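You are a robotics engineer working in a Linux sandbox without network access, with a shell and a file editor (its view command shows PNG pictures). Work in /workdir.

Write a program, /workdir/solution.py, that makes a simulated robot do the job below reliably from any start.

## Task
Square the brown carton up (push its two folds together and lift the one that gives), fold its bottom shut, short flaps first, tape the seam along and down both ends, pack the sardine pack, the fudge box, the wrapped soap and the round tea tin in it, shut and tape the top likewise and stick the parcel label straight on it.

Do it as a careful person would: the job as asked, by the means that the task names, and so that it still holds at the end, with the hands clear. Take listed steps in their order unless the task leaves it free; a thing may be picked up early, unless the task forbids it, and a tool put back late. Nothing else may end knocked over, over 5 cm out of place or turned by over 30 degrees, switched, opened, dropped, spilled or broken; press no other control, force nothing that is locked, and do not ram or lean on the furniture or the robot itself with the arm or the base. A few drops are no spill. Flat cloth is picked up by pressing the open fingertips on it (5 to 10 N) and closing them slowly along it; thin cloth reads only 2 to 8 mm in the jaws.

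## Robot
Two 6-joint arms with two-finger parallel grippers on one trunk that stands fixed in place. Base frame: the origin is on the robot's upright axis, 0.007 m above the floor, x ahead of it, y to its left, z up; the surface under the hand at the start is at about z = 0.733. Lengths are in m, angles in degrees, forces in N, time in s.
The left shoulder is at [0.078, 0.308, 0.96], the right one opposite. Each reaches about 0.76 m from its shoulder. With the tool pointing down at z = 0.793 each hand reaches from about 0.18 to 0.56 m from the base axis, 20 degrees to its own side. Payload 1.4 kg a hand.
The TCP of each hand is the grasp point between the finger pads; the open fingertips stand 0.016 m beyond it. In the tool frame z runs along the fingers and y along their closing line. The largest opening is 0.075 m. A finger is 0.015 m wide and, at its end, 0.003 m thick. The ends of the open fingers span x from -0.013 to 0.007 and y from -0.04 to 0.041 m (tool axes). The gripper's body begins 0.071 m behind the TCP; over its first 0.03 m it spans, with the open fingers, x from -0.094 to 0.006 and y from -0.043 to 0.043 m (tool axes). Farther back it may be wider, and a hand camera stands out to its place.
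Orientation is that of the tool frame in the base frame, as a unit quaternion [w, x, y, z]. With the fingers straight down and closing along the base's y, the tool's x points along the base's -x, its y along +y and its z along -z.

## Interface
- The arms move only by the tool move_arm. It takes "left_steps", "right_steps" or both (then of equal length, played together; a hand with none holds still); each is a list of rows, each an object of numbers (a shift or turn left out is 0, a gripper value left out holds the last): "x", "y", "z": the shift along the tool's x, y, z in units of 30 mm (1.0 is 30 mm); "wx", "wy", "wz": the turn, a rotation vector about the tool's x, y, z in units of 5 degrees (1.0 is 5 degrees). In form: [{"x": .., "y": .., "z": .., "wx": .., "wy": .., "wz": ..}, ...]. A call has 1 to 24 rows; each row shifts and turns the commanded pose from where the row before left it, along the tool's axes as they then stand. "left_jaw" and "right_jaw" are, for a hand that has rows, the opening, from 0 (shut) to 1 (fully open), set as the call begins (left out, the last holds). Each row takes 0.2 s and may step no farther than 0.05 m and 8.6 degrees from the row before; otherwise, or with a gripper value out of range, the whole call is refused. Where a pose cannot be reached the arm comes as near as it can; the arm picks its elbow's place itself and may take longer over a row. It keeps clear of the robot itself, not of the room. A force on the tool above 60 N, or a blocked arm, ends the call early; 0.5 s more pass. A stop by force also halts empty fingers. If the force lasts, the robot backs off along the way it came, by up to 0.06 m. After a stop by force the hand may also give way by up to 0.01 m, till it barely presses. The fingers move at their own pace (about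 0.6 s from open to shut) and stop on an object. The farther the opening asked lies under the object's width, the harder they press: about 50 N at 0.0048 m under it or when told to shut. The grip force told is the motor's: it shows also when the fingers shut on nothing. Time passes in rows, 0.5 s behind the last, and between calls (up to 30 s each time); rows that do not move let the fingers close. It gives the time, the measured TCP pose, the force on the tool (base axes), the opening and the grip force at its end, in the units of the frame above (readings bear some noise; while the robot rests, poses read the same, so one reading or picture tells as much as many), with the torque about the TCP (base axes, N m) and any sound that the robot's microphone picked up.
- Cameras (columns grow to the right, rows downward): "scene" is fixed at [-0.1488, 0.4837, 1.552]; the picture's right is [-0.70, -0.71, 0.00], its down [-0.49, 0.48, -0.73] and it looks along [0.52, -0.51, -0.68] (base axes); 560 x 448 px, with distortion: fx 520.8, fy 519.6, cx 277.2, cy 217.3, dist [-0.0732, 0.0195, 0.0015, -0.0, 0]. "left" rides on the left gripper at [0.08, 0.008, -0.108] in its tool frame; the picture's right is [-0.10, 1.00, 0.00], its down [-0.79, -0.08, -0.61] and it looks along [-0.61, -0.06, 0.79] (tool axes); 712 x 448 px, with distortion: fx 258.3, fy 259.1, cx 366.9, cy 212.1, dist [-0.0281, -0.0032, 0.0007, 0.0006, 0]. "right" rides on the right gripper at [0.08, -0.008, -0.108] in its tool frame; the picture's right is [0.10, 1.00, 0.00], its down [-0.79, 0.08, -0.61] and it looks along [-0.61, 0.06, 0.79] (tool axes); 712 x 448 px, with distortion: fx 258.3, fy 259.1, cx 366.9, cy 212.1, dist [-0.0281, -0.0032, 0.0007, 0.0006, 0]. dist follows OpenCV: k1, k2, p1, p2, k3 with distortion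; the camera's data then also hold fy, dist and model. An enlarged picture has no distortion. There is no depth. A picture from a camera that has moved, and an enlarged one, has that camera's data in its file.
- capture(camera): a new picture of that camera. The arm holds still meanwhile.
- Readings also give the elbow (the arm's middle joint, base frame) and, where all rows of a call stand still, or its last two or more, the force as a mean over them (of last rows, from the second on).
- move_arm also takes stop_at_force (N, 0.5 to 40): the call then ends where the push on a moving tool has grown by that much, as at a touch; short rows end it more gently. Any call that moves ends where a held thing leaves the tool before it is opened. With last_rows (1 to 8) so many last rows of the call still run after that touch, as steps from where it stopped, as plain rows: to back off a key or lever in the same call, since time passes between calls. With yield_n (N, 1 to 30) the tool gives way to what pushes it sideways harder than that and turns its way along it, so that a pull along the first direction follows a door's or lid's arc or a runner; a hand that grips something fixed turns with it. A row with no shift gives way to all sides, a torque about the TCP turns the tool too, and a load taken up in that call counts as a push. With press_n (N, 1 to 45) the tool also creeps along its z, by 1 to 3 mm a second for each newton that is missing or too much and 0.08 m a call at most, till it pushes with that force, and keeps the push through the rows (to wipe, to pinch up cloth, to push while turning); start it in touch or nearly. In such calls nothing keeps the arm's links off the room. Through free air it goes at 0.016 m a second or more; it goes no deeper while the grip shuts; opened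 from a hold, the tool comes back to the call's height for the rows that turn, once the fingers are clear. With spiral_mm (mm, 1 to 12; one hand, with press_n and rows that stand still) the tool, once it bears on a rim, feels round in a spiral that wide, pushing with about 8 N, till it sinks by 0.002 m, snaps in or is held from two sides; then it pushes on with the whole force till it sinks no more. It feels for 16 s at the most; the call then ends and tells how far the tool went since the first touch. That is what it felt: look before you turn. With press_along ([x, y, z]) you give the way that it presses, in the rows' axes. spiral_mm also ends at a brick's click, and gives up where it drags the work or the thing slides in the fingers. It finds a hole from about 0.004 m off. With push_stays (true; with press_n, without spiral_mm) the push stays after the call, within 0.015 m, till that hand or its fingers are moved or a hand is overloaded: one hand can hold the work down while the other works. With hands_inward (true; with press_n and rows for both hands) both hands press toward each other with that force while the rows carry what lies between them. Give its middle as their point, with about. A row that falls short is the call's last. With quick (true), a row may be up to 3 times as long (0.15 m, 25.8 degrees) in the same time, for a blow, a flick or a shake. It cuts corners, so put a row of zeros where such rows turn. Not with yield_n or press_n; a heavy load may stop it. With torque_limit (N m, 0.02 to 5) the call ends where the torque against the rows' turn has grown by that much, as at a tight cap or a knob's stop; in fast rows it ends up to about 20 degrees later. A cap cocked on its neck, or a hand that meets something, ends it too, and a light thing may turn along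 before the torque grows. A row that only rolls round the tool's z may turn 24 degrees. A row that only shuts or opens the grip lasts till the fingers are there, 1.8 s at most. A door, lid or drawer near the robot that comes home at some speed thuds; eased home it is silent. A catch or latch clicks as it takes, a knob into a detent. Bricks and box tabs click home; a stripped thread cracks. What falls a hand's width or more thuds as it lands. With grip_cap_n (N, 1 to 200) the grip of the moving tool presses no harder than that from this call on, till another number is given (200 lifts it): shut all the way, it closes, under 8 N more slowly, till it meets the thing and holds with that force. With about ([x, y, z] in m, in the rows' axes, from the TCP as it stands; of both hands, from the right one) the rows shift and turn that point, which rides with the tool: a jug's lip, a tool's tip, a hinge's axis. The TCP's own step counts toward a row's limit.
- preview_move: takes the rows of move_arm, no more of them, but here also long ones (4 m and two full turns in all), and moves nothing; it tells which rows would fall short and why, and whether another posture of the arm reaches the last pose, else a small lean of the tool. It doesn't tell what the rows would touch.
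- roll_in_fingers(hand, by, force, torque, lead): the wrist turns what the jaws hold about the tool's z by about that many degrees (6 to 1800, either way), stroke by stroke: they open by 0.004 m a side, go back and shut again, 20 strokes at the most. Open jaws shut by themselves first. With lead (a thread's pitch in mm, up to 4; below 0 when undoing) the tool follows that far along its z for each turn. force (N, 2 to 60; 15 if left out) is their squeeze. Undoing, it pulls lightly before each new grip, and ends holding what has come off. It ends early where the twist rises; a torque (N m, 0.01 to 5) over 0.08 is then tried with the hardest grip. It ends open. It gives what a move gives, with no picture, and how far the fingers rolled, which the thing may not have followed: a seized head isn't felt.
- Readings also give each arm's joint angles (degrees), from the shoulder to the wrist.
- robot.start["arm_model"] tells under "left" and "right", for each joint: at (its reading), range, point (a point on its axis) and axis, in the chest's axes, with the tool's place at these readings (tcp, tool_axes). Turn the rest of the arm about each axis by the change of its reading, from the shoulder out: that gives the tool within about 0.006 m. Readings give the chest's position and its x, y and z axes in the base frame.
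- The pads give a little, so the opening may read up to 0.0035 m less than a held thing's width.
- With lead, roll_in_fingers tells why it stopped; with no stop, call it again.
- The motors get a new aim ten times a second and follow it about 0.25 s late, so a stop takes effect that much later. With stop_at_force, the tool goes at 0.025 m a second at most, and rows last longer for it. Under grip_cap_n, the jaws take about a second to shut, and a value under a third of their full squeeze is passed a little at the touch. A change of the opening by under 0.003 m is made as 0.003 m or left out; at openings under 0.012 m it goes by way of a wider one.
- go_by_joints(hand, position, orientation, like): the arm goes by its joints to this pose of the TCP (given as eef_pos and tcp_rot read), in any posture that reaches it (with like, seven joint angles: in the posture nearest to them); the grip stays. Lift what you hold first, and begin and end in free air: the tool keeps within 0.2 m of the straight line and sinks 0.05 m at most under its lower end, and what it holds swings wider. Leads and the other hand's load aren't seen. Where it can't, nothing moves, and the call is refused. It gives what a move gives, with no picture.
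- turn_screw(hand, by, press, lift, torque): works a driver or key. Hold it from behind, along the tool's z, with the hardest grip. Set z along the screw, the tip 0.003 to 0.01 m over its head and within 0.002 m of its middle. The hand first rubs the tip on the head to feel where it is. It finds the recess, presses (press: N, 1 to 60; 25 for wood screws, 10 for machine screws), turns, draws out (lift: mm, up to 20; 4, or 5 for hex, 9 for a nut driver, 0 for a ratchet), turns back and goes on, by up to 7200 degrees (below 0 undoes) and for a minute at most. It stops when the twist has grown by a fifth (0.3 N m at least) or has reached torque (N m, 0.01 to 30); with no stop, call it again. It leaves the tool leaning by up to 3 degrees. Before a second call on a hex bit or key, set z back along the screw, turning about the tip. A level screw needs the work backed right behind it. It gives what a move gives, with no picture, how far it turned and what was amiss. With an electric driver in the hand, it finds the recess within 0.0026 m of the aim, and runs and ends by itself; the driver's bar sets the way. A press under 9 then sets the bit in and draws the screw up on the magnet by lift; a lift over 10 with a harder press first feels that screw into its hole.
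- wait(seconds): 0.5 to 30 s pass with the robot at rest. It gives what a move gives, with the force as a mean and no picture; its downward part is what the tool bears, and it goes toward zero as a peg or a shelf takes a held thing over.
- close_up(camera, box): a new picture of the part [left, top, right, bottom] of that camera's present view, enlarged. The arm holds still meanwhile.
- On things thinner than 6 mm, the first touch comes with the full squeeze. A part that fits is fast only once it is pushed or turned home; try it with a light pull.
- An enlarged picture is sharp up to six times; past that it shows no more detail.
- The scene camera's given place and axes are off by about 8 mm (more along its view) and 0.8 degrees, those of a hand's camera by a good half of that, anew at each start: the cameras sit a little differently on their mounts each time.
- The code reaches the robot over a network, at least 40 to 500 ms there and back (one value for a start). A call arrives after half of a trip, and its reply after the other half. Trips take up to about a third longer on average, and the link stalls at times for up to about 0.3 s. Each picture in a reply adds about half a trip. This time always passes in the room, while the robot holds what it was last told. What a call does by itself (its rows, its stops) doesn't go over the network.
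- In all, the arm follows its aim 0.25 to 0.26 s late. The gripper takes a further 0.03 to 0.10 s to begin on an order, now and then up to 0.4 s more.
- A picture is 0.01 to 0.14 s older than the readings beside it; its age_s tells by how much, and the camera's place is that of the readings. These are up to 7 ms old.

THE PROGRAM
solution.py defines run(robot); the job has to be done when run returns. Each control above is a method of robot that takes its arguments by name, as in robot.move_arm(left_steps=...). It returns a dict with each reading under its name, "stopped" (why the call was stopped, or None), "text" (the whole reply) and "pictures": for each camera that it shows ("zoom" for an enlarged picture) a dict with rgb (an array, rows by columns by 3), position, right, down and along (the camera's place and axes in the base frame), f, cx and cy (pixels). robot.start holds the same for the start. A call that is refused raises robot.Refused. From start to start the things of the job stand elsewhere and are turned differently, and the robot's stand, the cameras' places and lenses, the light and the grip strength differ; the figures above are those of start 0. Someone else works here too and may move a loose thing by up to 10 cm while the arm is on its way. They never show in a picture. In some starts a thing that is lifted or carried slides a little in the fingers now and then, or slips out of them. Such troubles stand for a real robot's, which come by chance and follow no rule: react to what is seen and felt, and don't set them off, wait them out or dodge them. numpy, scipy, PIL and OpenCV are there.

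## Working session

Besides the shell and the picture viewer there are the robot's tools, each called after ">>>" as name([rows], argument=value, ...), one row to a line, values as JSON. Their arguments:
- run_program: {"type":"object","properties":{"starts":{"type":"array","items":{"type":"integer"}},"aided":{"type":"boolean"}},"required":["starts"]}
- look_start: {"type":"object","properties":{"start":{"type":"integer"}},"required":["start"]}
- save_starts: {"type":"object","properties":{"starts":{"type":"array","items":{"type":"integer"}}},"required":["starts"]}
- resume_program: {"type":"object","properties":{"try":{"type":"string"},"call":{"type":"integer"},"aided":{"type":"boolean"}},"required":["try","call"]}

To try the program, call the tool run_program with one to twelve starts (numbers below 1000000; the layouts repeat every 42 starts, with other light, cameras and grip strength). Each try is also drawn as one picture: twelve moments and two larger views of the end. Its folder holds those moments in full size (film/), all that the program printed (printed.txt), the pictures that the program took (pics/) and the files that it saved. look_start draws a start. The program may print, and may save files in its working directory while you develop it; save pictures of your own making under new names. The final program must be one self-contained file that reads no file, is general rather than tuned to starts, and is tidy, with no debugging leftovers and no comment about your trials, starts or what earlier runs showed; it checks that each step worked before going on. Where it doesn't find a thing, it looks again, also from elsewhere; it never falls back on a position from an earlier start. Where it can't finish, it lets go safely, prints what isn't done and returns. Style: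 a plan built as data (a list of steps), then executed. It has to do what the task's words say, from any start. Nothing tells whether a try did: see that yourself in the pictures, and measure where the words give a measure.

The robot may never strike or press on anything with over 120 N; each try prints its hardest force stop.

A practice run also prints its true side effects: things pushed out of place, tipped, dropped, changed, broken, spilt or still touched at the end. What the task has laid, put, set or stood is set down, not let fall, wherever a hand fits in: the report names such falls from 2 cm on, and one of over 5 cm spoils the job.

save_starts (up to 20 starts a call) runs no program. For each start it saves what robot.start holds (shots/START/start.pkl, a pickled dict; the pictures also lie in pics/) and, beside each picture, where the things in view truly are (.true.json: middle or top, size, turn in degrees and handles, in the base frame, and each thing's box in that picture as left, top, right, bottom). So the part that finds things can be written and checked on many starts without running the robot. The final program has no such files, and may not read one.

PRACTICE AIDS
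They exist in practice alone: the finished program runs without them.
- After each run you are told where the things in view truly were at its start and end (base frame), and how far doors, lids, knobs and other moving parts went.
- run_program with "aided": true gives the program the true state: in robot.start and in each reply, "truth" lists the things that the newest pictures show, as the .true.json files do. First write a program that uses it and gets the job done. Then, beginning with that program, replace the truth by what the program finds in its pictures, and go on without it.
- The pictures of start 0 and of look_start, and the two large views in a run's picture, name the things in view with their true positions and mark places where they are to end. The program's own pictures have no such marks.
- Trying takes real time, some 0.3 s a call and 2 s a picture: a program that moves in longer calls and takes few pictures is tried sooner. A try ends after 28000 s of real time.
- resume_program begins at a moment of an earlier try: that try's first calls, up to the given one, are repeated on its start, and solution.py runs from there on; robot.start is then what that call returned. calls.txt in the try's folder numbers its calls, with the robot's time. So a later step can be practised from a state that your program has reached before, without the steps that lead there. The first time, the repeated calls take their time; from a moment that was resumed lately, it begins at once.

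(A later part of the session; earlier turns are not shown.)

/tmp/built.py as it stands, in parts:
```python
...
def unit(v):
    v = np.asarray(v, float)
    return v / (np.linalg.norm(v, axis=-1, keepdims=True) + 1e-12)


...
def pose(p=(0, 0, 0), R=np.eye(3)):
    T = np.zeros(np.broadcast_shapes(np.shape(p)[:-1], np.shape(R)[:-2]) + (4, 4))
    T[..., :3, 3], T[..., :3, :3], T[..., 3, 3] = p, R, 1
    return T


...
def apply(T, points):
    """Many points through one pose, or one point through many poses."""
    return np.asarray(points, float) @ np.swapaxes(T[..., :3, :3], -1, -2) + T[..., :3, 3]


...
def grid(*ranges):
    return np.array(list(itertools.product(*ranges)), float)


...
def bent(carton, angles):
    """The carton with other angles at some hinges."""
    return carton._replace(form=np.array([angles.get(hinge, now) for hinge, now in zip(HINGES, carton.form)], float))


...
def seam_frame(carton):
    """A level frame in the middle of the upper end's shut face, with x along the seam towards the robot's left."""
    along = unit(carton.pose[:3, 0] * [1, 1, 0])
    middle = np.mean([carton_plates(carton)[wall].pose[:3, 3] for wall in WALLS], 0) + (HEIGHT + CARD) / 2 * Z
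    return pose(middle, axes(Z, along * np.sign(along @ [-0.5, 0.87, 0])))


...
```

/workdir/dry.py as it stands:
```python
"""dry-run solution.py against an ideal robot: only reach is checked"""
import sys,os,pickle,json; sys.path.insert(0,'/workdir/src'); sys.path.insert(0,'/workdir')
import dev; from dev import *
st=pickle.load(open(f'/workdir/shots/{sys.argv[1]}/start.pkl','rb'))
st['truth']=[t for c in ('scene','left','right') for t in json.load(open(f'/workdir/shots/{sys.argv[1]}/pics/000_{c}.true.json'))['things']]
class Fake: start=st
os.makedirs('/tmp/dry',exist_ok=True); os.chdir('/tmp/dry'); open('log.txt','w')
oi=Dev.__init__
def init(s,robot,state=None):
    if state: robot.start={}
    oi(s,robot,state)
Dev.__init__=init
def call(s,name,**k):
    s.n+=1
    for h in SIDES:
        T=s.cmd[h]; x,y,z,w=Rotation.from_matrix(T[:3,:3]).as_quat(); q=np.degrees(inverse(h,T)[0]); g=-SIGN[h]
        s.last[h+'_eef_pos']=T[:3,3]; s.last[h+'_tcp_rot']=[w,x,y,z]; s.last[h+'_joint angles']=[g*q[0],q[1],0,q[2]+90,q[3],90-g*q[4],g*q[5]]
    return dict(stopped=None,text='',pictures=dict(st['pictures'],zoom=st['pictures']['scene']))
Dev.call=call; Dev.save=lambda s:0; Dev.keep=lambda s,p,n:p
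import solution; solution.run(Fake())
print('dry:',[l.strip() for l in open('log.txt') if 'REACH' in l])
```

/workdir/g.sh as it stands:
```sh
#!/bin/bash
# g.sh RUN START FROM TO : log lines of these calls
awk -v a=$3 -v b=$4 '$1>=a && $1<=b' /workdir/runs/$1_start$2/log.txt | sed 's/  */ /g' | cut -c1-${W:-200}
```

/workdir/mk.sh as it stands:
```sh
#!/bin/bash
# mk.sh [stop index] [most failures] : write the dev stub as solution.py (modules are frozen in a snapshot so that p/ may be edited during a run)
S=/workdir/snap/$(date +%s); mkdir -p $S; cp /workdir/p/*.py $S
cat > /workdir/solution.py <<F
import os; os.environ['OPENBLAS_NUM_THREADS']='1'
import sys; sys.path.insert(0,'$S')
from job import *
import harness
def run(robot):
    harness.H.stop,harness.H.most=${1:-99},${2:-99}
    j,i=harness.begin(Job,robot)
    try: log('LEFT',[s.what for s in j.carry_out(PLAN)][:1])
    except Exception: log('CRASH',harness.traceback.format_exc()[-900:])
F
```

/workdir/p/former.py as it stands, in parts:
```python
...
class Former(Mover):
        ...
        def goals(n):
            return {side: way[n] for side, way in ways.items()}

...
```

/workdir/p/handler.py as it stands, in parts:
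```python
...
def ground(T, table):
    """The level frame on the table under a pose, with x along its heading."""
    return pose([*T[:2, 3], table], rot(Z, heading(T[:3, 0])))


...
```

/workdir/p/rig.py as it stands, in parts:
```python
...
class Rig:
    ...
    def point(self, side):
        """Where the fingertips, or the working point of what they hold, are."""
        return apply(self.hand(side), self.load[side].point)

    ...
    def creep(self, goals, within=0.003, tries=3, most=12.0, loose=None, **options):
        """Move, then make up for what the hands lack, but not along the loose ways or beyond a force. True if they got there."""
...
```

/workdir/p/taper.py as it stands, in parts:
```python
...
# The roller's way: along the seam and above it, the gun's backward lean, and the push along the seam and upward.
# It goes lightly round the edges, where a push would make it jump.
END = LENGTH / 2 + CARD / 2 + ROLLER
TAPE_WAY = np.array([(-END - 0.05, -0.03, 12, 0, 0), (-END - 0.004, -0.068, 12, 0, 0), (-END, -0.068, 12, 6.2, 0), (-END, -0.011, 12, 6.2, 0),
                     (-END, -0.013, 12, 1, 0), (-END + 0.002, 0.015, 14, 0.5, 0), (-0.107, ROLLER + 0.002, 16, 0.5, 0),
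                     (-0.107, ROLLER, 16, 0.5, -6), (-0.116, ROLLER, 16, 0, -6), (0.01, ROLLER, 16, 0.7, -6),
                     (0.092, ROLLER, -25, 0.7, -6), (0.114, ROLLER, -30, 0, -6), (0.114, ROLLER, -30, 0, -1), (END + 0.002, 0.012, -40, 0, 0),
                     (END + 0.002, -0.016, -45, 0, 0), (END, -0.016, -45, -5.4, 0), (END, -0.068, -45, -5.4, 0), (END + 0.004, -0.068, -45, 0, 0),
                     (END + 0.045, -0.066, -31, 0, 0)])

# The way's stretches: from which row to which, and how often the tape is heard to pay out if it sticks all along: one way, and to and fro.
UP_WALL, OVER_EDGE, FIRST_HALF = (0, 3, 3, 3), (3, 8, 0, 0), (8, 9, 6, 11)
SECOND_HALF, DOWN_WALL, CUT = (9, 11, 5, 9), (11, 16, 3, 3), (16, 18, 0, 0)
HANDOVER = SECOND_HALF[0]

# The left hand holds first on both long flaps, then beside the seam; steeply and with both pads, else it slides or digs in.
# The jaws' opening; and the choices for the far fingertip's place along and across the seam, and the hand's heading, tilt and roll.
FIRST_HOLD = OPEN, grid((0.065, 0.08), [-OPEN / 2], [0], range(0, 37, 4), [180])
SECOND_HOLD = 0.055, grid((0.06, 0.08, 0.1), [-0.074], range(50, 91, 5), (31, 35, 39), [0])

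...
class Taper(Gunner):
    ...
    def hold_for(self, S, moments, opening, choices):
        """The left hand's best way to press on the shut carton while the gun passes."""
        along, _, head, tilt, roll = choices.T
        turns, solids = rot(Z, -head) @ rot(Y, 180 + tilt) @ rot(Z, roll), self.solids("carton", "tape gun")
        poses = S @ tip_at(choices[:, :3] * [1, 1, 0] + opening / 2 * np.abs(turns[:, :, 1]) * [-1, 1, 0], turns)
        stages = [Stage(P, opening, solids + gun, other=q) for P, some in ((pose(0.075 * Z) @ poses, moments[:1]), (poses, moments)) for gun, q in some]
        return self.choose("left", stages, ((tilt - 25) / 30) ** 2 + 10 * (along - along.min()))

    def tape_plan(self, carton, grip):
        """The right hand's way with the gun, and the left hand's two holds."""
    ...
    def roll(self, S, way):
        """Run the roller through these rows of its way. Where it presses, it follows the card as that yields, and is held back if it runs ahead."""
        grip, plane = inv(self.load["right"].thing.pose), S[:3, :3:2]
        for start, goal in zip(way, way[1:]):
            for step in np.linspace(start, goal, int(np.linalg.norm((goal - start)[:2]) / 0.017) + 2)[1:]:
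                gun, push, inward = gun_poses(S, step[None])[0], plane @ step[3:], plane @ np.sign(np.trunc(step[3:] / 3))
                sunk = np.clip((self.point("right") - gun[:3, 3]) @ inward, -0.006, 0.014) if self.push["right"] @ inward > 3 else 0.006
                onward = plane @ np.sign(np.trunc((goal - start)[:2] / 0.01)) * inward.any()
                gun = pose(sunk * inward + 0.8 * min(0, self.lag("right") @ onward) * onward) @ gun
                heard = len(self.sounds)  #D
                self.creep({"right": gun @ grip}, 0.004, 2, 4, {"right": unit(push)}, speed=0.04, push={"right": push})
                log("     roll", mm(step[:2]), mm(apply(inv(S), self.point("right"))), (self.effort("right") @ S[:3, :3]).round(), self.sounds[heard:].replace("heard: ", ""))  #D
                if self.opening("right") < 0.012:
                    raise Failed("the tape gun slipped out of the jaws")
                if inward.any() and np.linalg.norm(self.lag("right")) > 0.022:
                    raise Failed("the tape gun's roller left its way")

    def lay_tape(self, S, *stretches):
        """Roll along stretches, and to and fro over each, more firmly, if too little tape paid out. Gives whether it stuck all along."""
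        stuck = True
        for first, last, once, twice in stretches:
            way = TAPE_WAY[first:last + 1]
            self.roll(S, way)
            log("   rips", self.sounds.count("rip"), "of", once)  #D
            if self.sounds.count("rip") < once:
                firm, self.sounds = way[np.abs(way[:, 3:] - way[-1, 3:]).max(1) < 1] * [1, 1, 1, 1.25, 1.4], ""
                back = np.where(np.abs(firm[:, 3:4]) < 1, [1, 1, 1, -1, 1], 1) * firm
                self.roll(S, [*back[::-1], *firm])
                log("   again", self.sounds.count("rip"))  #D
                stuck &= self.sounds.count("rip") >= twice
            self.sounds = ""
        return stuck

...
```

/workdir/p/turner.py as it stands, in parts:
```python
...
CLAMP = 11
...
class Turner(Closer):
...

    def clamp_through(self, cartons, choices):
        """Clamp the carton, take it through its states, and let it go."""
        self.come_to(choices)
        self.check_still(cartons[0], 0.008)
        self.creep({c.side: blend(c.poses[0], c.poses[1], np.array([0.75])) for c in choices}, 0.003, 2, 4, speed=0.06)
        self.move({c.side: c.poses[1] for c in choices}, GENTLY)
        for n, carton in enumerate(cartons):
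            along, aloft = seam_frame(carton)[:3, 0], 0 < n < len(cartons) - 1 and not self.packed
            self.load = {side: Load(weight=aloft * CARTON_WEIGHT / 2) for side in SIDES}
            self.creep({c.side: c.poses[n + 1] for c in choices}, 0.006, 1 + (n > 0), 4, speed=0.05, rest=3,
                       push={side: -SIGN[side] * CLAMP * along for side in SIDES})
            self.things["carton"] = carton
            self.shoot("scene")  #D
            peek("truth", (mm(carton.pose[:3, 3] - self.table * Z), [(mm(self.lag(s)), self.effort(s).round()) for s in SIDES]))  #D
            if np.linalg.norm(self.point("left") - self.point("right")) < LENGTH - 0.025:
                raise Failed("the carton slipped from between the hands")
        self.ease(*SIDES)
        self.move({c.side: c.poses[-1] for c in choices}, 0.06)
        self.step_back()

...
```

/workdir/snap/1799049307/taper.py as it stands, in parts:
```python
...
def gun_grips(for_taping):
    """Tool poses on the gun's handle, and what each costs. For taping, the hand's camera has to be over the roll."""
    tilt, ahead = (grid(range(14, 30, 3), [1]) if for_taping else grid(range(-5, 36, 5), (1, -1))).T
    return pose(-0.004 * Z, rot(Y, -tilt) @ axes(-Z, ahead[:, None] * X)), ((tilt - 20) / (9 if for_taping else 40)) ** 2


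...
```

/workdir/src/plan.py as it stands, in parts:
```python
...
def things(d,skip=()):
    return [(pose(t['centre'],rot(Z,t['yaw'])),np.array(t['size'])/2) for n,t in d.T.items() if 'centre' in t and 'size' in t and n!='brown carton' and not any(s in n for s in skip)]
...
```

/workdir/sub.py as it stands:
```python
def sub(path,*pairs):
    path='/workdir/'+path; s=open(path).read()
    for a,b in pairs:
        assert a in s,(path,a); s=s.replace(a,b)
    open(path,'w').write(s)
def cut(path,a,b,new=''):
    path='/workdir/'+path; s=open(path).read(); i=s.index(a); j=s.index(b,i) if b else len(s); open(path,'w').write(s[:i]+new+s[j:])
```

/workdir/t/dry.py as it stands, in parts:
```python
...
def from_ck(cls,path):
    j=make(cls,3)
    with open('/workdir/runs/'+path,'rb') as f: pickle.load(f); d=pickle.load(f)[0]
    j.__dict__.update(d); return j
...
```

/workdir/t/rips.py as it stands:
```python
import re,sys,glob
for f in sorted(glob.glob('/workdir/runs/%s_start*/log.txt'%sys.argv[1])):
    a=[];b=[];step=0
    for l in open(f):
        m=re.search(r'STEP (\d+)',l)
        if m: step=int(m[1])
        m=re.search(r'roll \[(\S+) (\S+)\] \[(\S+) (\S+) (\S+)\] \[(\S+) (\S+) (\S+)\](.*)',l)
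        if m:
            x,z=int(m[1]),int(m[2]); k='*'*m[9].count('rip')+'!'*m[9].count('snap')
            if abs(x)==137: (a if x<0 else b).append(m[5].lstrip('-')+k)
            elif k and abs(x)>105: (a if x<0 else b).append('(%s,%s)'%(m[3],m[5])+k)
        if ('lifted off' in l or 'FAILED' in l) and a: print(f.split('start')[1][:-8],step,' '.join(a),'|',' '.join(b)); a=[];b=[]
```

```bash
cd /workdir && grep STEP runs/108_start22/log.txt | tail -8; W=170 ./g.sh 108 22 636 643 | grep "seen"; W=170 ./g.sh 108 22 1160 1186 | grep -v strain; cd t; cat > h2.py <<'E'
from dry import *
from job import *
import taper
ck=sorted(glob.glob('/workdir/runs/108_start22/ck*'))[7]; j=from_ck(Job,ck[14:]); print(ck)
grip=GUN_HOLD@gun_grips(True)[0][2]
for name,g in (('old',SECOND_HOLD[1]),('wide',grid((0.06,0.08,0.1),[-0.074],range(30,111,5),(23,27,31,35,39,43,47),[0])),('roll',grid((0.06,0.08,0.1),[-0.074],range(50,91,5),(31,35,39),(-8,0,8)))):
    taper.SECOND_HOLD=0.055,g
    for x,y,yaw in ((.41,-.2,118),(.41,-.2,123),(.41,-.2,128),(.41,-.2,133),(.44,-.23,128),(.38,-.2,128),(.41,-.16,128)):
        c=bent(j.carton,{(w,'bottom'):90 for w in WALLS}); c=c._replace(pose=pose([x,y,0],rot(Z,yaw))@inv(ground(c.pose,0))@c.pose)
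        s=j.tape_plan(c,grip)[2]; print(name,x,y,yaw,g[s.index],*WHYS[s.cost][1:4],WHYS[s.cost][5].max(),WHYS[s.cost][-1])
E
OPENBLAS_NUM_THREADS=1 python3 h2.py
```

```text
276 STEP 6 fold_short | sim 461 wall 623 cpu 77
362 STEP 7 fold_long | sim 579 wall 816 cpu 97
394 STEP 8 set_for_taping | sim 620 wall 890 cpu 104
558 STEP 8 set_for_taping | sim 805 wall 1217 cpu 118
707 STEP 8 set_for_taping | sim 978 wall 1492 cpu 141
867 STEP 8 set_for_taping | sim 1167 wall 1770 cpu 166
1070 STEP 8 set_for_taping | sim 1417 wall 2153 cpu 195
1206 STEP 8 set_for_taping | sim 1575 wall 2388 cpu 214
642 seen carton 0.67/0.80 127 [425 -216 136] yaw 127 roll -180 pitch 1 c 90 top [1 1 -0 1] bot [90 90 90 90] ERR [2 -3 1] -0.7 [0 1 0 -0 1 0 -0 0 -0]
1160 roll [-22 13] [-19 -3 10] [-0 2 -5] rip
1161 roll [-6 13] [-10 -3 11] [0 1 -6] 
1162 roll [10 13] [10 -3 10] [0 2 -5] rip
1162 rips 6 of 6
1167 seen carton 0.67/0.80 143 [420 -215 136] yaw 129 roll -179 pitch 0 c 90 top [1 1 -0 1] bot [90 90 90 90] ERR [2 -3 1] -0.4 [-0 1 -0 -0 1 -0 -0 -0 -0]
1167 second ((left 3.56 margin 4 lack [0 0 0.6 0.5 0.5 0.2 0 0.1 0.1 0 0] q [-36 52 -56 79 -37 -114]))
1176 seen carton 0.61/0.66 188 [419 -213 135] yaw 129 roll -180 pitch 1 c 90 top [1 1 -0 1] bot [90 90 90 90] ERR [2 -0 1] -0.4 [0 1 0 -0 0 -0 -0 -0 -0]
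1178 roll [26 13] [24 -3 9] [0 1 -5] rip
1179 roll [43 13] [42 -4 10] [0 2 -4] rip
1180 roll [59 13] [60 -3 11] [1 2 -5] rip
1181 roll [76 13] [77 -3 12] [1 1 -5] rip
1182 roll [92 13] [93 -1 13] [1 1 -5] 
1183 roll [103 13] [101 -2 13] [1 2 -3] rip
1185 roll [114 13] [129 5 -5] [-1 0 -3] 
1185 FAILED tape the tape gun's roller left its way (tape:135 lay_tape:95 roll:88)
/workdir/runs/108_start22/ck0394.pkl
old 0.41 -0.2 118 [ 0.1   -0.074 50.    39.     0.   ] 49.96 margin -7 2.6 [ -33.   63.  -76.   95.  -38. -104.]
old 0.41 -0.2 123 [ 0.1   -0.074 50.    39.     0.   ] 6.95 margin 6 1.2 [ -34.   48.  -48.   77.  -37. -112.]
old 0.41 -0.2 128 [ 0.1   -0.074 55.    39.     0.   ] 1.99 margin 6 0.3 [ -35.   46.  -44.   75.  -37. -112.]
old 0.41 -0.2 133 [ 0.08  -0.074 60.    39.     0.   ] 1.78 margin 4 0.2 [ -36.   52.  -55.   79.  -37. -113.]
old 0.44 -0.23 128 [ 0.1   -0.074 50.    39.     0.   ] 17.69 margin -2 0.4 [ -36.   58.  -66.   80.  -35. -120.]
old 0.38 -0.2 128 [ 0.1   -0.074 60.    39.     0.   ] 1.25 margin 10 0.2 [ -36.   43.  -39.   75.  -38. -108.]
old 0.41 -0.16 128 [ 0.1   -0.074 50.    39.     0.   ] 4.04 margin 4 0.7 [ -31.   34.  -24.   66.  -37. -114.]
wide 0.41 -0.2 118 [ 0.1   -0.074 45.    47.     0.   ] 13.54 margin 6 1.7 [ -32.   46.  -39.   68.  -45. -112.]
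wide 0.41 -0.2 123 [ 0.1   -0.074 50.    47.     0.   ] 5.06 margin 6 0.9 [ -33.   44.  -35.   66.  -45. -112.]
wide 0.41 -0.2 128 [ 0.1   -0.074 60.    47.     0.   ] 1.61 margin 8 0.0 [ -32.   50.  -47.   76.  -46. -105.]
wide 0.41 -0.2 133 [ 0.1   -0.074 65.    47.     0.   ] 1.34 margin 11 0.0 [ -33.   48.  -42.   74.  -46. -105.]
wide 0.44 -0.23 128 [ 0.1   -0.074 55.    47.     0.   ] 13.97 margin 1 0.0 [ -34.   61.  -67.   79.  -44. -114.]
wide 0.38 -0.2 128 [ 0.08  -0.074 60.    43.     0.   ] 1.17 margin 9 0.0 [ -36.   48.  -46.   75.  -41. -109.]
wide 0.41 -0.16 128 [ 0.1   -0.074 60.    47.     0.   ] 2.53 margin 12 0.6 [-28.  45. -37.  76. -47. -99.]
roll 0.41 -0.2 118 [ 0.1   -0.074 50.    39.    -8.   ] 41.9 margin -4 2.4 [ -34.   60.  -71.   92.  -38. -113.]
roll 0.41 -0.2 123 [ 0.1   -0.074 50.    39.     0.   ] 6.95 margin 6 1.2 [ -34.   48.  -48.   77.  -37. -112.]
roll 0.41 -0.2 128 [ 0.1   -0.074 55.    39.     0.   ] 1.99 margin 6 0.3 [ -35.   46.  -44.   75.  -37. -112.]
roll 0.41 -0.2 133 [ 0.1   -0.074 60.    39.     8.   ] 1.61 margin 9 0.3 [ -35.   47.  -45.   75.  -37. -104.]
roll 0.44 -0.23 128 [ 0.1   -0.074 50.    39.     0.   ] 17.69 margin -2 0.4 [ -36.   58.  -66.   80.  -35. -120.]
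roll 0.38 -0.2 128 [ 0.1   -0.074 60.    39.     0.   ] 1.25 margin 10 0.2 [ -36.   43.  -39.   75.  -38. -108.]
roll 0.41 -0.16 128 [ 0.1   -0.074 50.    39.     8.   ] 3.51 margin 13 0.8 [ -31.   36.  -28.   67.  -37. -105.]
```

```bash
cd /workdir && cat > e1.py <<'E'
from sub import *
cut('p/taper.py','# It goes lightly round','HANDOVER =','''# It goes lightly round the edges, where a push would make it jump.
END = LENGTH / 2 + CARD / 2 + ROLLER
TAPE_WAY = np.array([(-END - 0.05, -0.03, 12, 0, 0), (-END - 0.004, -0.067, 12, 0, 0), (-END, -0.067, 12, 6.2, 0), (-END, -0.011, 12, 6.2, 0),
                     (-END, -0.013, 12, 1, 0), (-END + 0.002, 0.015, 14, 0.5, 0), (-0.107, ROLLER + 0.002, 16, 0.5, 0),
                     (-0.107, ROLLER, 16, 0.5, -6), (-0.114, ROLLER, 16, 0, -6), (0.009, ROLLER, 16, 0.7, -6),
                     (0.091, ROLLER, -25, 0.7, -6), (0.112, ROLLER, -30, 0, -6), (0.112, ROLLER, -30, 0, -1), (END + 0.002, 0.012, -40, 0, 0),
                     (END + 0.002, -0.012, -45, 0, 0), (END, -0.012, -45, -5.4, 0), (END, -0.066, -45, -5.4, 0), (END + 0.004, -0.066, -45, 0, 0),
                     (END + 0.045, -0.066, -31, 0, 0)])

# The tape is heard to pay out once for each such length. The roller goes by these, since sounds close together are heard as one.
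RIP = 0.02

# The way's stretches: from which row to which, and how often the tape is heard if it sticks all along: one way, and to and fro.
UP_WALL, OVER_EDGE, FIRST_HALF = (0, 3, 3, 3), (3, 8, 0, 0), (8, 9, 6, 11)
SECOND_HALF, DOWN_WALL, CUT = (9, 11, 5, 9), (11, 16, 3, 3), (16, 18, 0, 0)
''')
sub('p/taper.py',("int(np.linalg.norm((goal - start)[:2]) / 0.017) + 2)[1:]","max(1, round(np.linalg.norm((goal - start)[:2]) / RIP + 0.2)) + 1)[1:]"),
("np.linalg.norm(self.lag(\"right\")) > 0.022:","np.linalg.norm(self.lag(\"right\") @ S[:3, :3] / [0.032, 0.02, 0.032]) > 1:"),
("range(50, 91, 5), (31, 35, 39), [0])","range(45, 91, 5), range(31, 48, 4), [0])"),
("((tilt - 25) / 30) ** 2 + 10 * (along - along.min()))","((tilt - 25) / 30) ** 2 + np.maximum(0, tilt - 39) / 5 + 10 * (along - along.min()))"),
('''            if self.sounds.count("rip") < once:
                firm, self.sounds = way[np.abs(way[:, 3:] - way[-1, 3:]).max(1) < 1] * [1, 1, 1, 1.25, 1.4], ""
                back = np.where(np.abs(firm[:, 3:4]) < 1, [1, 1, 1, -1, 1], 1) * firm
                self.roll(S, [*back[::-1], *firm])
                log("   again", self.sounds.count("rip"))  #D
                stuck &= self.sounds.count("rip") >= twice
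            self.sounds = ""
''','''            firm, lacking = way[np.abs(way[:, 3:] - way[-1, 3:]).max(1) < 1] * [1, 1, 1, 1.25, 1.4], self.sounds.count("rip") < once
            on_wall = np.abs(firm[:, 3:4]) > 1
            for _ in range(2):
                if lacking:
                    firm, self.sounds = firm + on_wall * [0, 0.003, 0, 0, 0], ""
                    self.roll(S, [*(np.where(on_wall, 1, [1, 1, 1, -1, 1]) * firm)[::-1], *firm])
                    log("   again", self.sounds.count("rip"))  #D
                    lacking = self.sounds.count("rip") < twice
            stuck, self.sounds = stuck and not lacking, ""
'''))
E
PYTHONPATH=. python3 e1.py; grep -n "STEP\|FAILED\|shift" runs/108_start20/log.txt | sed -n '17,50p' | cut -d: -f2- | cut -c1-220
```

```text
932    shift -0.568 0 -0.568
932 STEP 16 set_handy | sim 1377 wall 1898 cpu 174
975 STEP 17 crease_short | sim 1445 wall 1988 cpu 188
1012 STEP 18 fold_short | sim 1492 wall 2047 cpu 196
1103 STEP 19 fold_long | sim 1619 wall 2247 cpu 211
1109    shift 3.36 19.7 0 ((l 0) (r 0.7)) [410 -200] 128 0
1135 FAILED set_for_taping the carton is not where it was put (set_for_taping:71 set_handy:76 shift:69)
1155 STEP 19 fold_long | sim 1677 wall 2319 cpu 225
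1161    shift 1.36 13.1 0 ((l 0) (r 0.9)) [410 -199] 128 0
1188 FAILED set_for_taping the carton is not where it was put (set_for_taping:71 set_handy:76 shift:69)
1208 STEP 19 fold_long | sim 1746 wall 2392 cpu 238
1214    shift -1.91 11.8 -1.91 ((l 0) (r 1)) [410 -200] 128 0
1241 FAILED set_for_taping the carton is not where it was put (set_for_taping:71 set_handy:76 shift:69)
1261 STEP 19 fold_long | sim 1814 wall 2465 cpu 251
1267    shift -6.92 11.8 -6.92 ((l 0) (r 1)) [410 -200] 128 0
1294 FAILED set_for_taping the carton is not where it was put (set_for_taping:71 set_handy:76 shift:69)
1314 STEP 19 fold_long | sim 1883 wall 2538 cpu 266
1320    shift -14.4 9.17 -14.4
1320 STEP 20 set_for_taping | sim 1883 wall 2544 cpu 268
1399 FAILED tape the left hand lacks reach or room (tape:130 come_to:180)
1436    shift -14.6 7.95 -14.6
1436 STEP 20 set_for_taping | sim 2030 wall 2774 cpu 280
1516 FAILED tape the left hand lacks reach or room (tape:130 come_to:180)
1554    shift -14.6 8.01 -14.6
1554 STEP 20 set_for_taping | sim 2165 wall 3006 cpu 293
1636 FAILED tape the left hand lacks reach or room (tape:130 come_to:180)
1674    shift -14.5 8.39 -14.5
1674 STEP 20 set_for_taping | sim 2302 wall 3208 cpu 307
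1782 FAILED tape the left hand lacks reach or room (tape:130 come_to:180)
1820    shift -14.6 8.26 -14.6
1820 STEP 20 set_for_taping | sim 2468 wall 3454 cpu 321
1904 FAILED tape the left hand lacks reach or room (tape:130 come_to:180)
```

```bash
cd /workdir && W=210 ./g.sh 108 20 1105 1190 | grep -v strain | sed 's/ERR.*//; s/bot \[.*//'; sed -n '/^117[2-9] /p' runs/108_start20/read.txt; echo; for s in 21 23 26 28 29 30; do awk '/STEP 19/{f=1} /STEP 20/{f=0} f' runs/108_start$s/log.txt | grep "TRUE" | sed 's/roll.*//' | cut -c1-150; done
```

```text
1109 seen carton 0.82/0.82 482 [403 -202 50] yaw 116 roll 0 pitch 0 c 90 top [110 52 87 52] 
1109 shift 3.36 19.7 0 ((l 0) (r 0.7)) [410 -200] 128 0
1116 seen carton 0.82/0.82 219 [400 -206 53] yaw 116 roll 0 pitch -1 c 90 top [110 54 87 53] 
1121 ([403 -202 50] (([-4 5 -5] [3 -8 1]) ([4 -3 1] [-4 10 -0]))) TRUE [400 -201 52] yaw 117 roll 0 pitch 0 c 90 top [88 53 88 52] 
1124 ([406 -201 50] (([-6 2 -3] [3 -7 2]) ([8 -1 2] [-3 10 -1]))) TRUE [400 -201 52] yaw 117 roll 0 pitch 0 c 90 top [88 53 88 52] 
1127 ([410 -200 50] (([-6 -1 -2] [4 -7 3]) ([8 -1 0] [-4 10 -1]))) TRUE [403 -199 52] yaw 118 roll 0 pitch 0 c 90 top [88 52 88 52] 
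1135 seen carton 0.81/0.81 512 [406 -201 51] yaw 118 roll 1 pitch 0 c 90 top [108 51 87 52] 
1135 FAILED set_for_taping the carton is not where it was put (set_for_taping:71 set_handy:76 shift:69)
1138 at failure TRUE [403 -199 52] yaw 118 roll 0 pitch 0 c 90 top [88 52 88 52] 
1149 seen carton 0.82/0.82 510 [404 -202 52] yaw 118 roll 1 pitch 0 c 90 top [108 51 88 52] 
1155 seen carton 0.82/0.82 510 [404 -202 52] yaw 118 roll 1 pitch 0 c 90 top [109 51 88 52] 
1155 STEP 19 fold_long | sim 1677 wall 2319 cpu 225
1161 seen carton 0.82/0.82 509 [404 -202 52] yaw 118 roll 1 pitch 0 c 90 top [106 51 87 51] 
1161 shift 1.36 13.1 0 ((l 0) (r 0.9)) [410 -199] 128 0
1169 seen carton 0.80/0.80 188 [402 -204 53] yaw 117 roll 0 pitch -1 c 89 top [107 54 87 53] 
1174 ([404 -202 52] (([-2 5 -6] [4 -10 -0]) ([5 -3 3] [-4 10 -1]))) TRUE [403 -199 52] yaw 118 roll 0 pitch 0 c 90 top [88 52 88 52] 
1177 ([407 -201 52] (([-7 1 -4] [3 -7 2]) ([8 -0 2] [-3 11 -2]))) TRUE [403 -199 52] yaw 118 roll 0 pitch 0 c 90 top [88 52 88 52] 
1180 ([410 -199 52] (([-9 -2 -3] [3 -7 2]) ([9 0 0] [-4 11 -2]))) TRUE [404 -199 52] yaw 119 roll 0 pitch 0 c 90 top [88 52 88 52] 
1188 seen carton 0.82/0.82 515 [407 -201 51] yaw 118 roll 1 pitch 0 c 90 top [109 51 87 51] 
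1188 FAILED set_for_taping the carton is not where it was put (set_for_taping:71 set_handy:76 shift:69)
1172 l [341 -77 793] q [49 33 127 -26 64 -75] F [-4 5 3] w 0.0 46 r [457 -322 795] q [-17 42 98 33 51 -11] F [8 -5 -3] w 0.0 46
1173 l [348 -82 800] q [49 33 127 -27 65 -76] F [-7 10 -2] w 0.0 46 r [456 -317 797] q [-17 42 98 33 51 -11] F [9 -11 0] w 0.0 46
1175 l [345 -82 799] q [52 33 128 -31 72 -70] F [1 5 0] w 0.0 46 r [464 -313 798] q [-16 46 89 42 51 -16] F [-5 -8 1] w 0.0 46
1176 l [344 -82 799] q [52 33 128 -31 72 -69] F [0 5 0] w 0.0 46 r [466 -312 799] q [-15 46 89 42 51 -16] F [0 -10 0] w 0.0 46
1178 l [338 -85 800] q [55 33 129 -33 80 -64] F [0 4 -2] w 0.0 46 r [477 -305 800] q [-14 51 80 50 51 -20] F [-5 -7 2] w 0.0 46
1179 l [337 -85 799] q [55 33 129 -33 80 -64] F [-1 4 -3] w 0.0 46 r [478 -305 800] q [-14 51 80 50 51 -20] F [-5 -8 2] w 0.0 46

1549     ([388 -217 48] (([-0 5 -3] [4 -8 1]) ([5 -7 4] [-5 7 2]))) TRUE [384 -212 50] yaw 117 
1552     ([399 -221 48] (([-4 4 -8] [6 -10 -2]) ([0 -4 1] [-6 7 1]))) TRUE [398 -218 50] yaw 122 
1555     ([410 -225 48] (([-4 5 -7] [6 -7 -1]) ([0 -3 2] [-7 7 2]))) TRUE [411 -221 50] yaw 127 
1584     ([411 -204 51] (([-4 1 -1] [5 -10 0]) ([5 -2 3] [-5 9 1]))) TRUE [411 -202 50] yaw 121 
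1587     ([423 -201 51] (([-0 0 -1] [6 -11 -1]) ([4 -5 3] [-7 7 1]))) TRUE [421 -197 50] yaw 126 
1590     ([434 -199 51] (([-1 1 -2] [6 -10 -1]) ([1 -6 2] [-8 6 2]))) TRUE [433 -195 50] yaw 131 
1243     ([420 -199 51] (([-0 1 -1] [5 -9 0]) ([5 -7 3] [-4 8 1]))) TRUE [416 -196 54] yaw 117 
1246     ([427 -199 51] (([0 1 -1] [6 -9 -0]) ([3 -5 1] [-5 8 1]))) TRUE [424 -197 54] yaw 123 
1248     ([435 -200 51] (([-3 1 -3] [6 -8 0]) ([3 -4 2] [-6 7 1]))) TRUE [433 -199 54] yaw 128 
1018     ([411 -207 51] (([-4 1 -0] [5 -8 1]) ([4 -3 3] [-5 9 1]))) TRUE [409 -206 53] yaw 122 
1021     ([411 -204 51] (([-8 -0 -1] [5 -10 -1]) ([1 -3 2] [-6 8 1]))) TRUE [413 -202 53] yaw 124 
1024     ([410 -200 51] (([-6 -0 -1] [5 -9 -1]) ([1 -3 1] [-6 8 0]))) TRUE [411 -198 53] yaw 128 
1119     ([406 -198 52] (([-2 2 -5] [5 -9 1]) ([1 -6 -2] [-5 8 0]))) TRUE [402 -196 55] yaw 118 
1122     ([408 -199 52] (([-2 3 -4] [5 -8 1]) ([-3 -5 -1] [-7 7 1]))) TRUE [406 -199 55] yaw 125 
1125     ([410 -200 52] (([-6 2 -4] [5 -7 1]) ([-2 -4 -1] [-7 7 1]))) TRUE [410 -199 55] yaw 128 
```

```bash
cd /workdir && cat > e1.py <<'E'
from sub import *
sub('p/turner.py',('''            along, aloft = seam_frame(carton)[:3, 0], 0 < n < len(cartons) - 1 and not self.packed
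            self.load = {side: Load(weight=aloft * CARTON_WEIGHT / 2) for side in SIDES}
            self.creep({c.side: c.poses[n + 1] for c in choices}, 0.006, 1 + (n > 0), 4, speed=0.05, rest=3,
                       push={side: -SIGN[side] * CLAMP * along for side in SIDES})
''','''            aloft, sliding = 0 < n < len(cartons) - 1 and not self.packed, n > 0 and bool(self.packed)
            self.load = {side: Load(weight=aloft * CARTON_WEIGHT / 2) for side in SIDES}
            along = unit((self.point("left") - self.point("right")) * [1, 1, 0]) if sliding else seam_frame(carton)[:3, 0]
            push = {c.side: -SIGN[c.side] * CLAMP * along + sliding * (Z + np.tanh((c.poses[n + 1] - c.poses[n])[:3, 3] / 0.01)) for c in choices}
            self.creep({c.side: c.poses[n + 1] for c in choices}, 0.006, 1 + (n > 0) + sliding, 4 + 2 * sliding, speed=0.05, rest=3, push=push)
'''),('''"""Clamp the carton, take it through its states, and let it go."""''','''"""Clamp the carton, take it through its states, and let it go. If it slides, the hands push a little up and onward, too."""'''))
E
PYTHONPATH=. python3 e1.py; ./mk.sh 22 3; (cd t; OPENBLAS_NUM_THREADS=1 timeout 250 python3 smoke.py set_for_taping tape return_gun 2>&1 | tail -8); cat p/labeller.py; cat t/late.py
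```

```text
set_for_taping ok; tape: the tape did not stick all along; return_gun ok
from packer import *

# ---------------------------------------------------------------- the label

# Where the fingertips take the label, in its frame.
LABEL_HOLD = -0.044 * X


class Labeller(Packer):
    """The left hand lays the label on the carton, and the right one presses it down."""

    def label_way(self, carton, fetch):
        """The left hand's way: to the label's free end and off the feeder, if it is to fetch it;
        then over the carton, down so that the far end meets it first, and out from under the label."""
        skew, flip = grid(range(-25, 26, 5), (0, 180)).T
        grips = tip_at(LABEL_HOLD, rot(Z, skew) @ axes(X, Y) @ rot(Z, flip)) if fetch else inv(self.load["left"].thing.pose)[None]
        which, first, last = grid(range(len(grips)), (5, 12, 20, 28), (23, 29, 36)).T
        grips, top, box = grips[which.astype(int)], seam_frame(carton) @ turn(Z, 180), shape("carton", carton)

        def at(frame, ahead, up, pitch):
            return frame @ pose(LABEL_CREASE + ahead * X + up * Z, rot(Y, pitch)) @ pose(-LABEL_CREASE) @ grips

        feeder, others = self.things["feeder"].pose, self.solids("carton", "feeder") + box
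        stages = [Stage(at(feeder, ahead, up, first), opening, others)
                  for ahead, up, opening in ((-0.06, 0.004, 0.05), (0, -0.001, 0.05), (0.004, 0.02, 0), (-0.015, 0.105, 0)) if fetch]
        stages += [Stage(at(top, ahead, up, pitch), opening, self.solids("carton"), box) for ahead, up, pitch, opening in
                   ((0.008, 0.06, 6, 0), (0.005, 0.026, 6, 0), (0.001, 0.01, last / 2, 0), (0, -0.001, last, 0), (-0.04, 0.016, last, 0.012))]
        return self.choose("left", stages, (grips[:, 1, 2] / 0.4) ** 2 + (first / 25) ** 2 + ((last - 23) / 15) ** 2)

    def check_label(self):
        """See that the left hand has the label, and how that sits in the jaws."""
        label, hand = self.load["left"].thing, self.hand("left")

        def slid(v, frame=hand):
            return Thing(frame @ label.pose @ pose(LABEL_HOLD) @ nudge(v[:6]) @ pose(-LABEL_HOLD), v[6:])

        for attempt in range(2):
            if attempt:
                self.lookout("right", self.point("left"), 0.3, 0.15)
            views = self.look(("right", "scene"), apply(hand @ label.pose, 0.09 * grid((-1, 1), (-1, 1), [0])))
            result = fit(views, lambda v: shape("label", slid(v)), np.r_[np.zeros(6), label.form], [0.005, 0.005, 0.002, 0.02, 0.04, 0.12, 12],
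                         self.blockers("label"), 0.006)
            peek("fit", "label", views, result.eyes, shape("label", slid(result.values)), result.match)  #D
            log("   held label", result.match, result.count, mm(result.values[:3]), np.degrees(result.values[3:6]).round(1), result.values[6])  #D
            if result.match > 0.35:
                return self.hold("left", "label", slid(result.values * [1, 1, 0, 0, 0, 1, 1], pose()), None)
        self.load["left"] = Load()
        raise Failed("the label is not in the jaws")

    def take_label(self, attempt):
        """Pinch the label's free end and peel it off the feeder. The carton is moved first if it is in the way."""
        if self.load["left"].name or "label" in self.things:
            return
        carton = self.watch()
        log("   label way", why(self.label_way(carton, True)))  #D
        if self.label_way(carton, True).cost > FAIR + 1:
            self.shift(carton, *self.work_spots([carton], TAPING, 0.03), lambda there: 2 * self.label_way(there, True).cost)
        for _ in range(4):
            way = self.label_way(self.carton, True)
            self.make_way(way)
            self.come_to([way], [0.05])
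            if self.close_look("left", "feeder"):
                break
        way = self.label_way(self.carton, True)
        log("   label way", why(way))  #D
        self.come_to([way], [0.05])
        self.creep({"left": blend(*way.poses[:2], np.array([0.6]))}, 0.002, 2, 4, speed=0.06)
        self.creep({"left": way.poses[1]}, 0.002, 3, 4, speed=0.04)
        if self.grip("left", 0) > 0.003:
            raise Failed("the jaws shut on something thicker than the label")
        grip = self.things["feeder"].pose[:3, :3].T @ self.hand("left")[:3, :3]
        grip = tip_at(LABEL_HOLD, rot(Y, -math.degrees(math.asin(abs(grip[0, 1])))) @ grip)
        self.hold("left", "label", Thing(inv(grip), [20]), None)
        self.move({"left": way.poses[2:4]}, 0.03)
        self.check_label()

    def dabs(self, carton, opening, other=None):
        """The right hand's way to press along the label with its fingertips, beginning above its far end."""
        S = seam_frame(carton)
        tilt, flip = grid(range(-40, 41, 5), (0, 180)).T
        turns = S[:3, :3] @ rot(Y, 180 + tilt) @ rot(Z, flip) if opening else ANY_TURN
        poses = [tip_on(spot, turns, Z) for spot in apply(S, np.outer(np.linspace(-0.045, 0.045, 6), X))]
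        stages = [Stage(P, opening, self.solids("carton", "label"), shape("carton", carton)) for P in poses]
        return self.choose("right", [Stage(pose(0.05 * Z) @ poses[0], opening, self.solids(), other=other)] + stages, 5 * (1 + turns[:, 2, 2]))

    def lay_label(self, attempt):
        """Lay the label along the middle of the seam, and let it go once the right fingertips pin it there."""
        if "label" in self.things:
            return
        for _ in range(2):
            way = self.label_way(self.watch(free=["right"]), False)
            self.make_way(way)
            self.come_to([way], [None])
            self.check_label()
        carton = self.watch(free=())
        way = self.label_way(carton, False)
        pin = self.dabs(carton, 0, self.arms["left"].inverse(way.poses[3])[0])
        log("   lay", why(way, pin))  #D
        for goal in way.poses[:4]:
            self.creep({"left": goal}, 0.002, 2, 3, speed=GENTLY)
        self.come_to([pin])
        self.creep({"right": pin.poses[1]}, 0.004, 2, loose={"right": Z}, speed=0.035)
        self.move({"right": pin.poses[1]}, rest=3, push={"right": -8 * Z})
        self.release("left", 0.012)
        self.move({"left": way.poses[4]}, GENTLY)
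        self.step_back("left")
        self.lift_off("right")

    def press_label(self, attempt):
        """Press the label down along its middle and its sides, and see that it lies flat and straight."""
        for opening in (0, 0.046):
            self.step_back("right")
            dabs = self.dabs(self.watch(), opening)
            self.come_to([dabs], [opening])
            for goal in dabs.poses[1:]:
                self.move({"right": pose(0.015 * Z) @ goal}, 0.06)
                self.move({"right": goal}, 0.035)
                self.move({"right": goal}, rest=2, push={"right": -8 * Z})
                self.move({"right": np.array([goal, goal, pose(0.015 * Z) @ goal])}, 0.06)
            self.lift_off("right")
        self.step_back("right")
        wanted = Thing(seam_frame(self.watch()) @ turn(Z, 180), [0])
        views = self.look(around=corners(shape("carton", self.carton)))
        seen = refit("label", views, wanted, self.blockers("carton", "label"), lift=0.002, tilt=1.0, form=[1])
        peek("seen", self, "label", views, seen)  #D
        far, turned = gap(seen.thing.pose, wanted.pose)
        if seen.score < SEEN or far > 0.03 or turned > 7:
            raise Failed("the label does not lie straight on the carton")
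from dry import *
from job import *
import trace_dev,sys
L=[]; trace_dev.hooks.update(log=lambda s:L.append(s))
O,S,C=[0]*4,[90,0,90,0],[90]*4
def put(j,P,roll,top,bot): j.things['carton']=resting(Thing(ground(P,0)@turn(X,roll),np.array([90,*top,*bot],float)),j.table); return j.carton
def at(c): return '(%d %d %d)'%(*mm(c.pose[:2,3]),heading(c.pose[:3,0])%180)
def r(*a): return '/'.join('%.1f'%getattr(x,'cost',x) for x in a)
for n in map(int,sys.argv[1:]):
    t=time.process_time(); j=make(Job,n); goods={g:j.things.pop(g) for g in GOODS}; o=[n]; cl=[]
    def clamp(cartons,choices): j.things['carton']=cartons[-1]; cl.append(max(c.cost for c in choices))
    j.clamp_through=clamp; j.find_carton=lambda:j.carton
    c=put(j,pose([.41,-.2,0],rot(Z,116)),180,O,O); P,k=j.work_spots([c],FOLDING,.04); c=put(j,P[k.argmin()]@c.pose,180,O,O)
    cs,w,ch=j.square_plan(c,0); c=put(j,cs[-1].pose,180,O,[31,0,31,0]); o+=['sq',at(c),r(*ch),'sh',r(*j.short_strokes(c,'bottom',132)[2])]
    c=put(j,c.pose,180,O,S); o+=['lo',r(min(j.long_cost(c,[(w,'bottom') for w in W]) for W in (LONG,LONG[::-1])))]
    put(j,c.pose,180,O,[90,45,90,45]); j.set_for_taping(0,'bottom'); c=j.carton; o+=['tp',at(c),r(*j.tape_plan(c,GUN_HOLD@gun_grips(True)[0][2]))]
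    put(j,c.pose,180,O,C); j.turn_over(0); c=j.carton; e=j.packing('fudge box',np.array(GOODS['fudge box'][1]))
    pairs=(e.goals@e.grips[:,None]).reshape(-1,4,4); o+=['pk',at(c),r(j.rate('right',j.put_stages(e,pairs,.048),np.add.outer(e.prefer,e.costs).ravel(),0,0).min())]
    j.packed={'x':0}; j.set_handy(0); c=put(j,j.carton.pose,0,[90,45,90,45],C); j.set_for_taping(0,'top'); c=put(j,j.carton.pose,0,C,C); k=j.label_way(c,True).cost; o+=['lb',r(k)]
    if k>FAIR+1: j.shift(c,*j.work_spots([c],TAPING,.03),lambda there:2*j.label_way(there,True).cost); o+=[at(j.carton),r(j.label_way(j.carton,True))]
    print(*o,'clamp',r(max(cl)),'cpu',round(time.process_time()-t),flush=True)
```

>>> resume_program(try="108_start20", call=1103, aided=true)

```text
start 20: the program ran to its end; ended at 1951 s after 256 calls; force stops 0; side effects: none; picture: runs/125_start20/film.png
truly, at the start (base frame, m): brown carton middle [0.3, -0.118, 0.746], turned -62.0 degrees; sardine pack middle [0.304, 0.342, 0.759], turned -164.0 degrees; brown carton inside top [0.261, -0.138, 0.833], turned -62.0 degrees; fudge box middle [0.319, 0.164, 0.762], turned 0.0 degrees; wrapped soap middle [0.194, 0.198, 0.758], turned -138.0 degrees; round tea tin middle [0.293, 0.08, 0.764], turned 16.0 degrees; parcel label middle [0.424, 0.205, 0.82], turned -87.0 degrees; brown carton left wall middle [0.284, -0.086, 0.753], turned to 2.0 degrees (shut 90.0, open 0.0); brown carton left bottom flap middle [0.204, -0.128, 0.753], turned to 0.0 degrees (shut 90.0, open 0.0); brown carton front bottom flap middle [0.217, -0.161, 0.746], turned to 0.0 degrees (shut 90.0, open 0.0); brown carton left top flap middle [0.364, -0.045, 0.753], turned to 0.0 degrees (shut 90.0, open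 0.0); brown carton front top flap middle [0.383, -0.074, 0.746], turned to 0.0 degrees (shut 90.0, open 0.0); label feeder middle [0.45, 0.206, 0.782], turned -87.0 degrees; brown carton back wall middle [0.379, -0.268, 0.756], turned to 178.0 degrees (shut 90.0, open 0.0); brown carton back bottom flap middle [0.296, -0.312, 0.756], turned to 0.0 degrees (shut 90.0, open 0.0); brown carton back top flap middle [0.462, -0.224, 0.756], turned to 0.0 degrees (shut 90.0, open 0.0)
truly, at the end (base frame, m): brown carton middle [0.476, -0.154, 0.797], turned -57.0 degrees; parcel label middle [0.424, 0.205, 0.82], turned -87.0 degrees; blue tape gun middle [0.425, -0.506, 0.773], turned 27.0 degrees; brown carton right wall middle [0.469, -0.304, 0.797], turned to 89.8 degrees (shut 90.0, open 0.0); brown carton right top flap middle [0.446, -0.268, 0.844], turned to 90.0 degrees (shut 90.0, open 0.0); brown carton back wall middle [0.331, -0.249, 0.797], turned to 90.2 degrees (shut 90.0, open 0.0); brown carton back top flap middle [0.367, -0.226, 0.847], turned to 90.2 degrees (shut 90.0, open 0.0); label feeder middle [0.45, 0.206, 0.782], turned -87.0 degrees; letter scale middle [0.748, -0.566, 0.761], turned -93.0 degrees; brown carton front top flap middle [0.44, -0.178, 0.847], turned to 90.3 degrees (shut 90.0, open 0.0); brown carton left top flap middle [0.361, -0.136, 0.844], turned to 90.0 degrees (shut 90.0, open 0.0); brown carton left wall middle [0.337, -0.099, 0.797], turned to 89.8 degrees (shut 90.0, open 0.0)
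truly, parts that move: brown carton left wall turns from 90 (shut) to 0 (open) degrees: 2 at the start, 2 to 135 on the way, 89.8 at the end; brown carton left bottom flap turns from 90 (shut) to 0 (open) degrees: 0 at the start, -1.2 to 142 on the way, 89.7 at the end; brown carton front bottom flap turns from 90 (shut) to 0 (open) degrees: 0 at the start, 0 to 90.3 on the way, 90 at the end; brown carton left top flap turns from 90 (shut) to 0 (open) degrees: 0 at the start, -1 to 125.6 on the way, 90 at the end; brown carton front top flap turns from 90 (shut) to 0 (open) degrees: 0 at the start, -2.8 to 90.3 on the way, 90.3 at the end; brown carton back wall turns from 90 (shut) to 0 (open) degrees: 178 at the start, 45 to 178 on the way, 90.2 at the end; brown carton back bottom flap turns from 90 (shut) to 0 (open) degrees: 0 at the start, -16.2 to 90.3 on the way, 90 at the end; brown carton back top flap turns from 90 (shut) to 0 (open) degrees: 0 at the start, -0.5 to 90.3 on the way, 90.2 at the end
Could not set the carton handy for taping: the carton is not where it was put.
Could not set the carton handy for taping: the carton is not where it was put.
```

```bash
cd /workdir && grep "begin\|TRUE\|FAILED\|STEP\|shift\|rips\|again\|second" runs/125_start20/log.txt | sed 's/roll.*//' | cut -c1-170; python3 t/rips.py 125
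```

```text
1103 begin 00:35:18 (/workdir/runs/108_start20/ck1103.pkl 2.1)
1109    shift 3.36 10.8 0 ((l 0) (r 0.7)) [410 -200] 128 0
1121     ([403 -202 50] (([-2 5 -6] [3 -8 1]) ([3 -3 0] [-4 9 -0]))) TRUE [400 -201 52] yaw 117 
1125     ([406 -201 50] (([0 5 -4] [2 -6 4]) ([3 -3 -1] [-3 10 1]))) TRUE [402 -200 52] yaw 117 
1127     ([410 -200 50] (([1 5 -4] [3 -5 4]) ([2 -4 -1] [-4 9 2]))) TRUE [406 -199 52] yaw 120 
1135 FAILED set_for_taping the carton is not where it was put (set_for_taping:74 set_handy:77 shift:70)
1138     at failure TRUE [406 -199 52] yaw 120 
1155 STEP 19 fold_long | sim 1678 wall 1459 cpu 18
1161    shift 0.487 4.32 0 ((l 0) (r 1.2)) [410 -200] 128 0
1174     ([407 -201 52] (([-3 5 -5] [4 -9 1]) ([4 -3 2] [-4 10 -1]))) TRUE [406 -199 52] yaw 120 
1178     ([409 -200 52] (([-2 5 -5] [2 -5 5]) ([4 -2 1] [-3 10 0]))) TRUE [403 -202 52] yaw 123 
1182     ([410 -200 52] (([-2 4 -6] [2 -4 4]) ([5 -1 2] [-4 10 0]))) TRUE [403 -202 52] yaw 123 
1190 FAILED set_for_taping the carton is not where it was put (set_for_taping:74 set_handy:77 shift:70)
1193     at failure TRUE [403 -201 52] yaw 123 
1210 STEP 19 fold_long | sim 1753 wall 1541 cpu 34
1216    shift -3.74 0.745 -3.74
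1216 STEP 20 set_for_taping | sim 1753 wall 1548 cpu 37
1268    rips 4 of 3
1279    rips 1 of 0
1287    rips 5 of 6
1304    again 11
1309    second ((left 4.86 margin 5 lack [0 0 0.6 0.6 0.6 0.9 0.4 0.3 0.4 0.3 0.1] q [-35 48 -30 59 -37 -111]))
1324    rips 5 of 5
1334    rips 4 of 3
1339    rips 0 of 0
1342 STEP 21 tape | sim 1929 wall 1844 cpu 48
1359 STEP 22 return_gun | sim 1950 wall 1882 cpu 50
20 20 65* 48*! 29* 10* 9 (-130,4)* (-110,6)* | (109,10)* 12* 29* 46* 65*!
```

```bash
cd /workdir && cat > e1.py <<'E'
from sub import *
cut('p/turner.py','            aloft, sliding =','            self.things["carton"] = carton','''            along, goals = seam_frame(carton)[:3, 0], {c.side: c.poses[n + 1] for c in choices}
            if n and self.packed:
                self.slide(goals)
            else:
                self.load = {side: Load(weight=(0 < n < len(cartons) - 1) * CARTON_WEIGHT / 2) for side in SIDES}
                self.creep(goals, 0.006, 1 + (n > 0), 4, speed=0.05, rest=3, push={side: -SIGN[side] * CLAMP * along for side in SIDES})
''')
sub('p/turner.py',(" If it slides, the hands push a little up and onward, too.",""),
('''    def clamp_through(''','''    def slide(self, goals):
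        """Slide the clamped carton over the table. The hands stay as far apart as they are, and push onward against its friction."""
        ends = {side: apply(goal, TIP) for side, goal in goals.items()}
        span, wanted = self.point("left") - self.point("right"), ends["left"] - ends["right"]
        inward = (np.linalg.norm(span) * unit(wanted) - wanted) / 2
        push = {side: np.tanh((ends[side] + SIGN[side] * inward - self.point(side)) / 0.01) - SIGN[side] * (CLAMP + 2) * unit(span) for side in SIDES}
        self.creep({side: pose(SIGN[side] * inward) @ goal for side, goal in goals.items()}, 0.005, 3, 6, speed=0.05, rest=3, push=push)

    def clamp_through('''))
E
PYTHONPATH=. python3 e1.py; ./mk.sh 20 1;  W=130 ./g.sh 125 20 1266 1290 | grep -v strain
```

```text
1266 roll [-137 -48] [-132 -2 -48] [6 -1 -1] snap, rip
1267 roll [-137 -30] [-132 -2 -29] [6 -1 -1] rip
1268 roll [-137 -11] [-132 -2 -10] [6 -1 -1] rip
1268 rips 4 of 3
1269 roll [-137 -13] [-138 -1 -9] [1 -1 -1] 
1270 roll [-136 1] [-130 -1 4] [0 -1 -1] rip
1272 roll [-135 15] [-132 0 18] [-0 0 1] 
1274 roll [-121 15] [-111 -2 20] [-0 -1 0] 
1275 roll [-107 15] [-94 -0 17] [-0 -1 -0] 
1277 roll [-107 13] [-108 -1 8] [0 -1 -5] 
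1279 roll [-114 13] [-111 0 8] [-1 0 -5] 
1279 rips 1 of 0
1281 roll [-94 13] [-100 -1 8] [1 -1 -6] rip
1282 roll [-73 13] [-74 1 8] [1 -1 -6] 
1283 roll [-53 13] [-53 -1 8] [1 -0 -6] rip
1284 roll [-32 13] [-32 1 8] [1 -1 -6] rip
1286 roll [-11 13] [-8 2 8] [1 -2 -6] rip
1287 roll [9 13] [9 0 8] [1 -1 -5] rip
1287 rips 5 of 6
1288 roll [-11 13] [-10 0 7] [-1 0 -7] rip
1289 roll [-32 13] [-28 -1 6] [-1 1 -7] rip
1290 roll [-52 13] [-51 -1 6] [-1 -1 -8] rip
```

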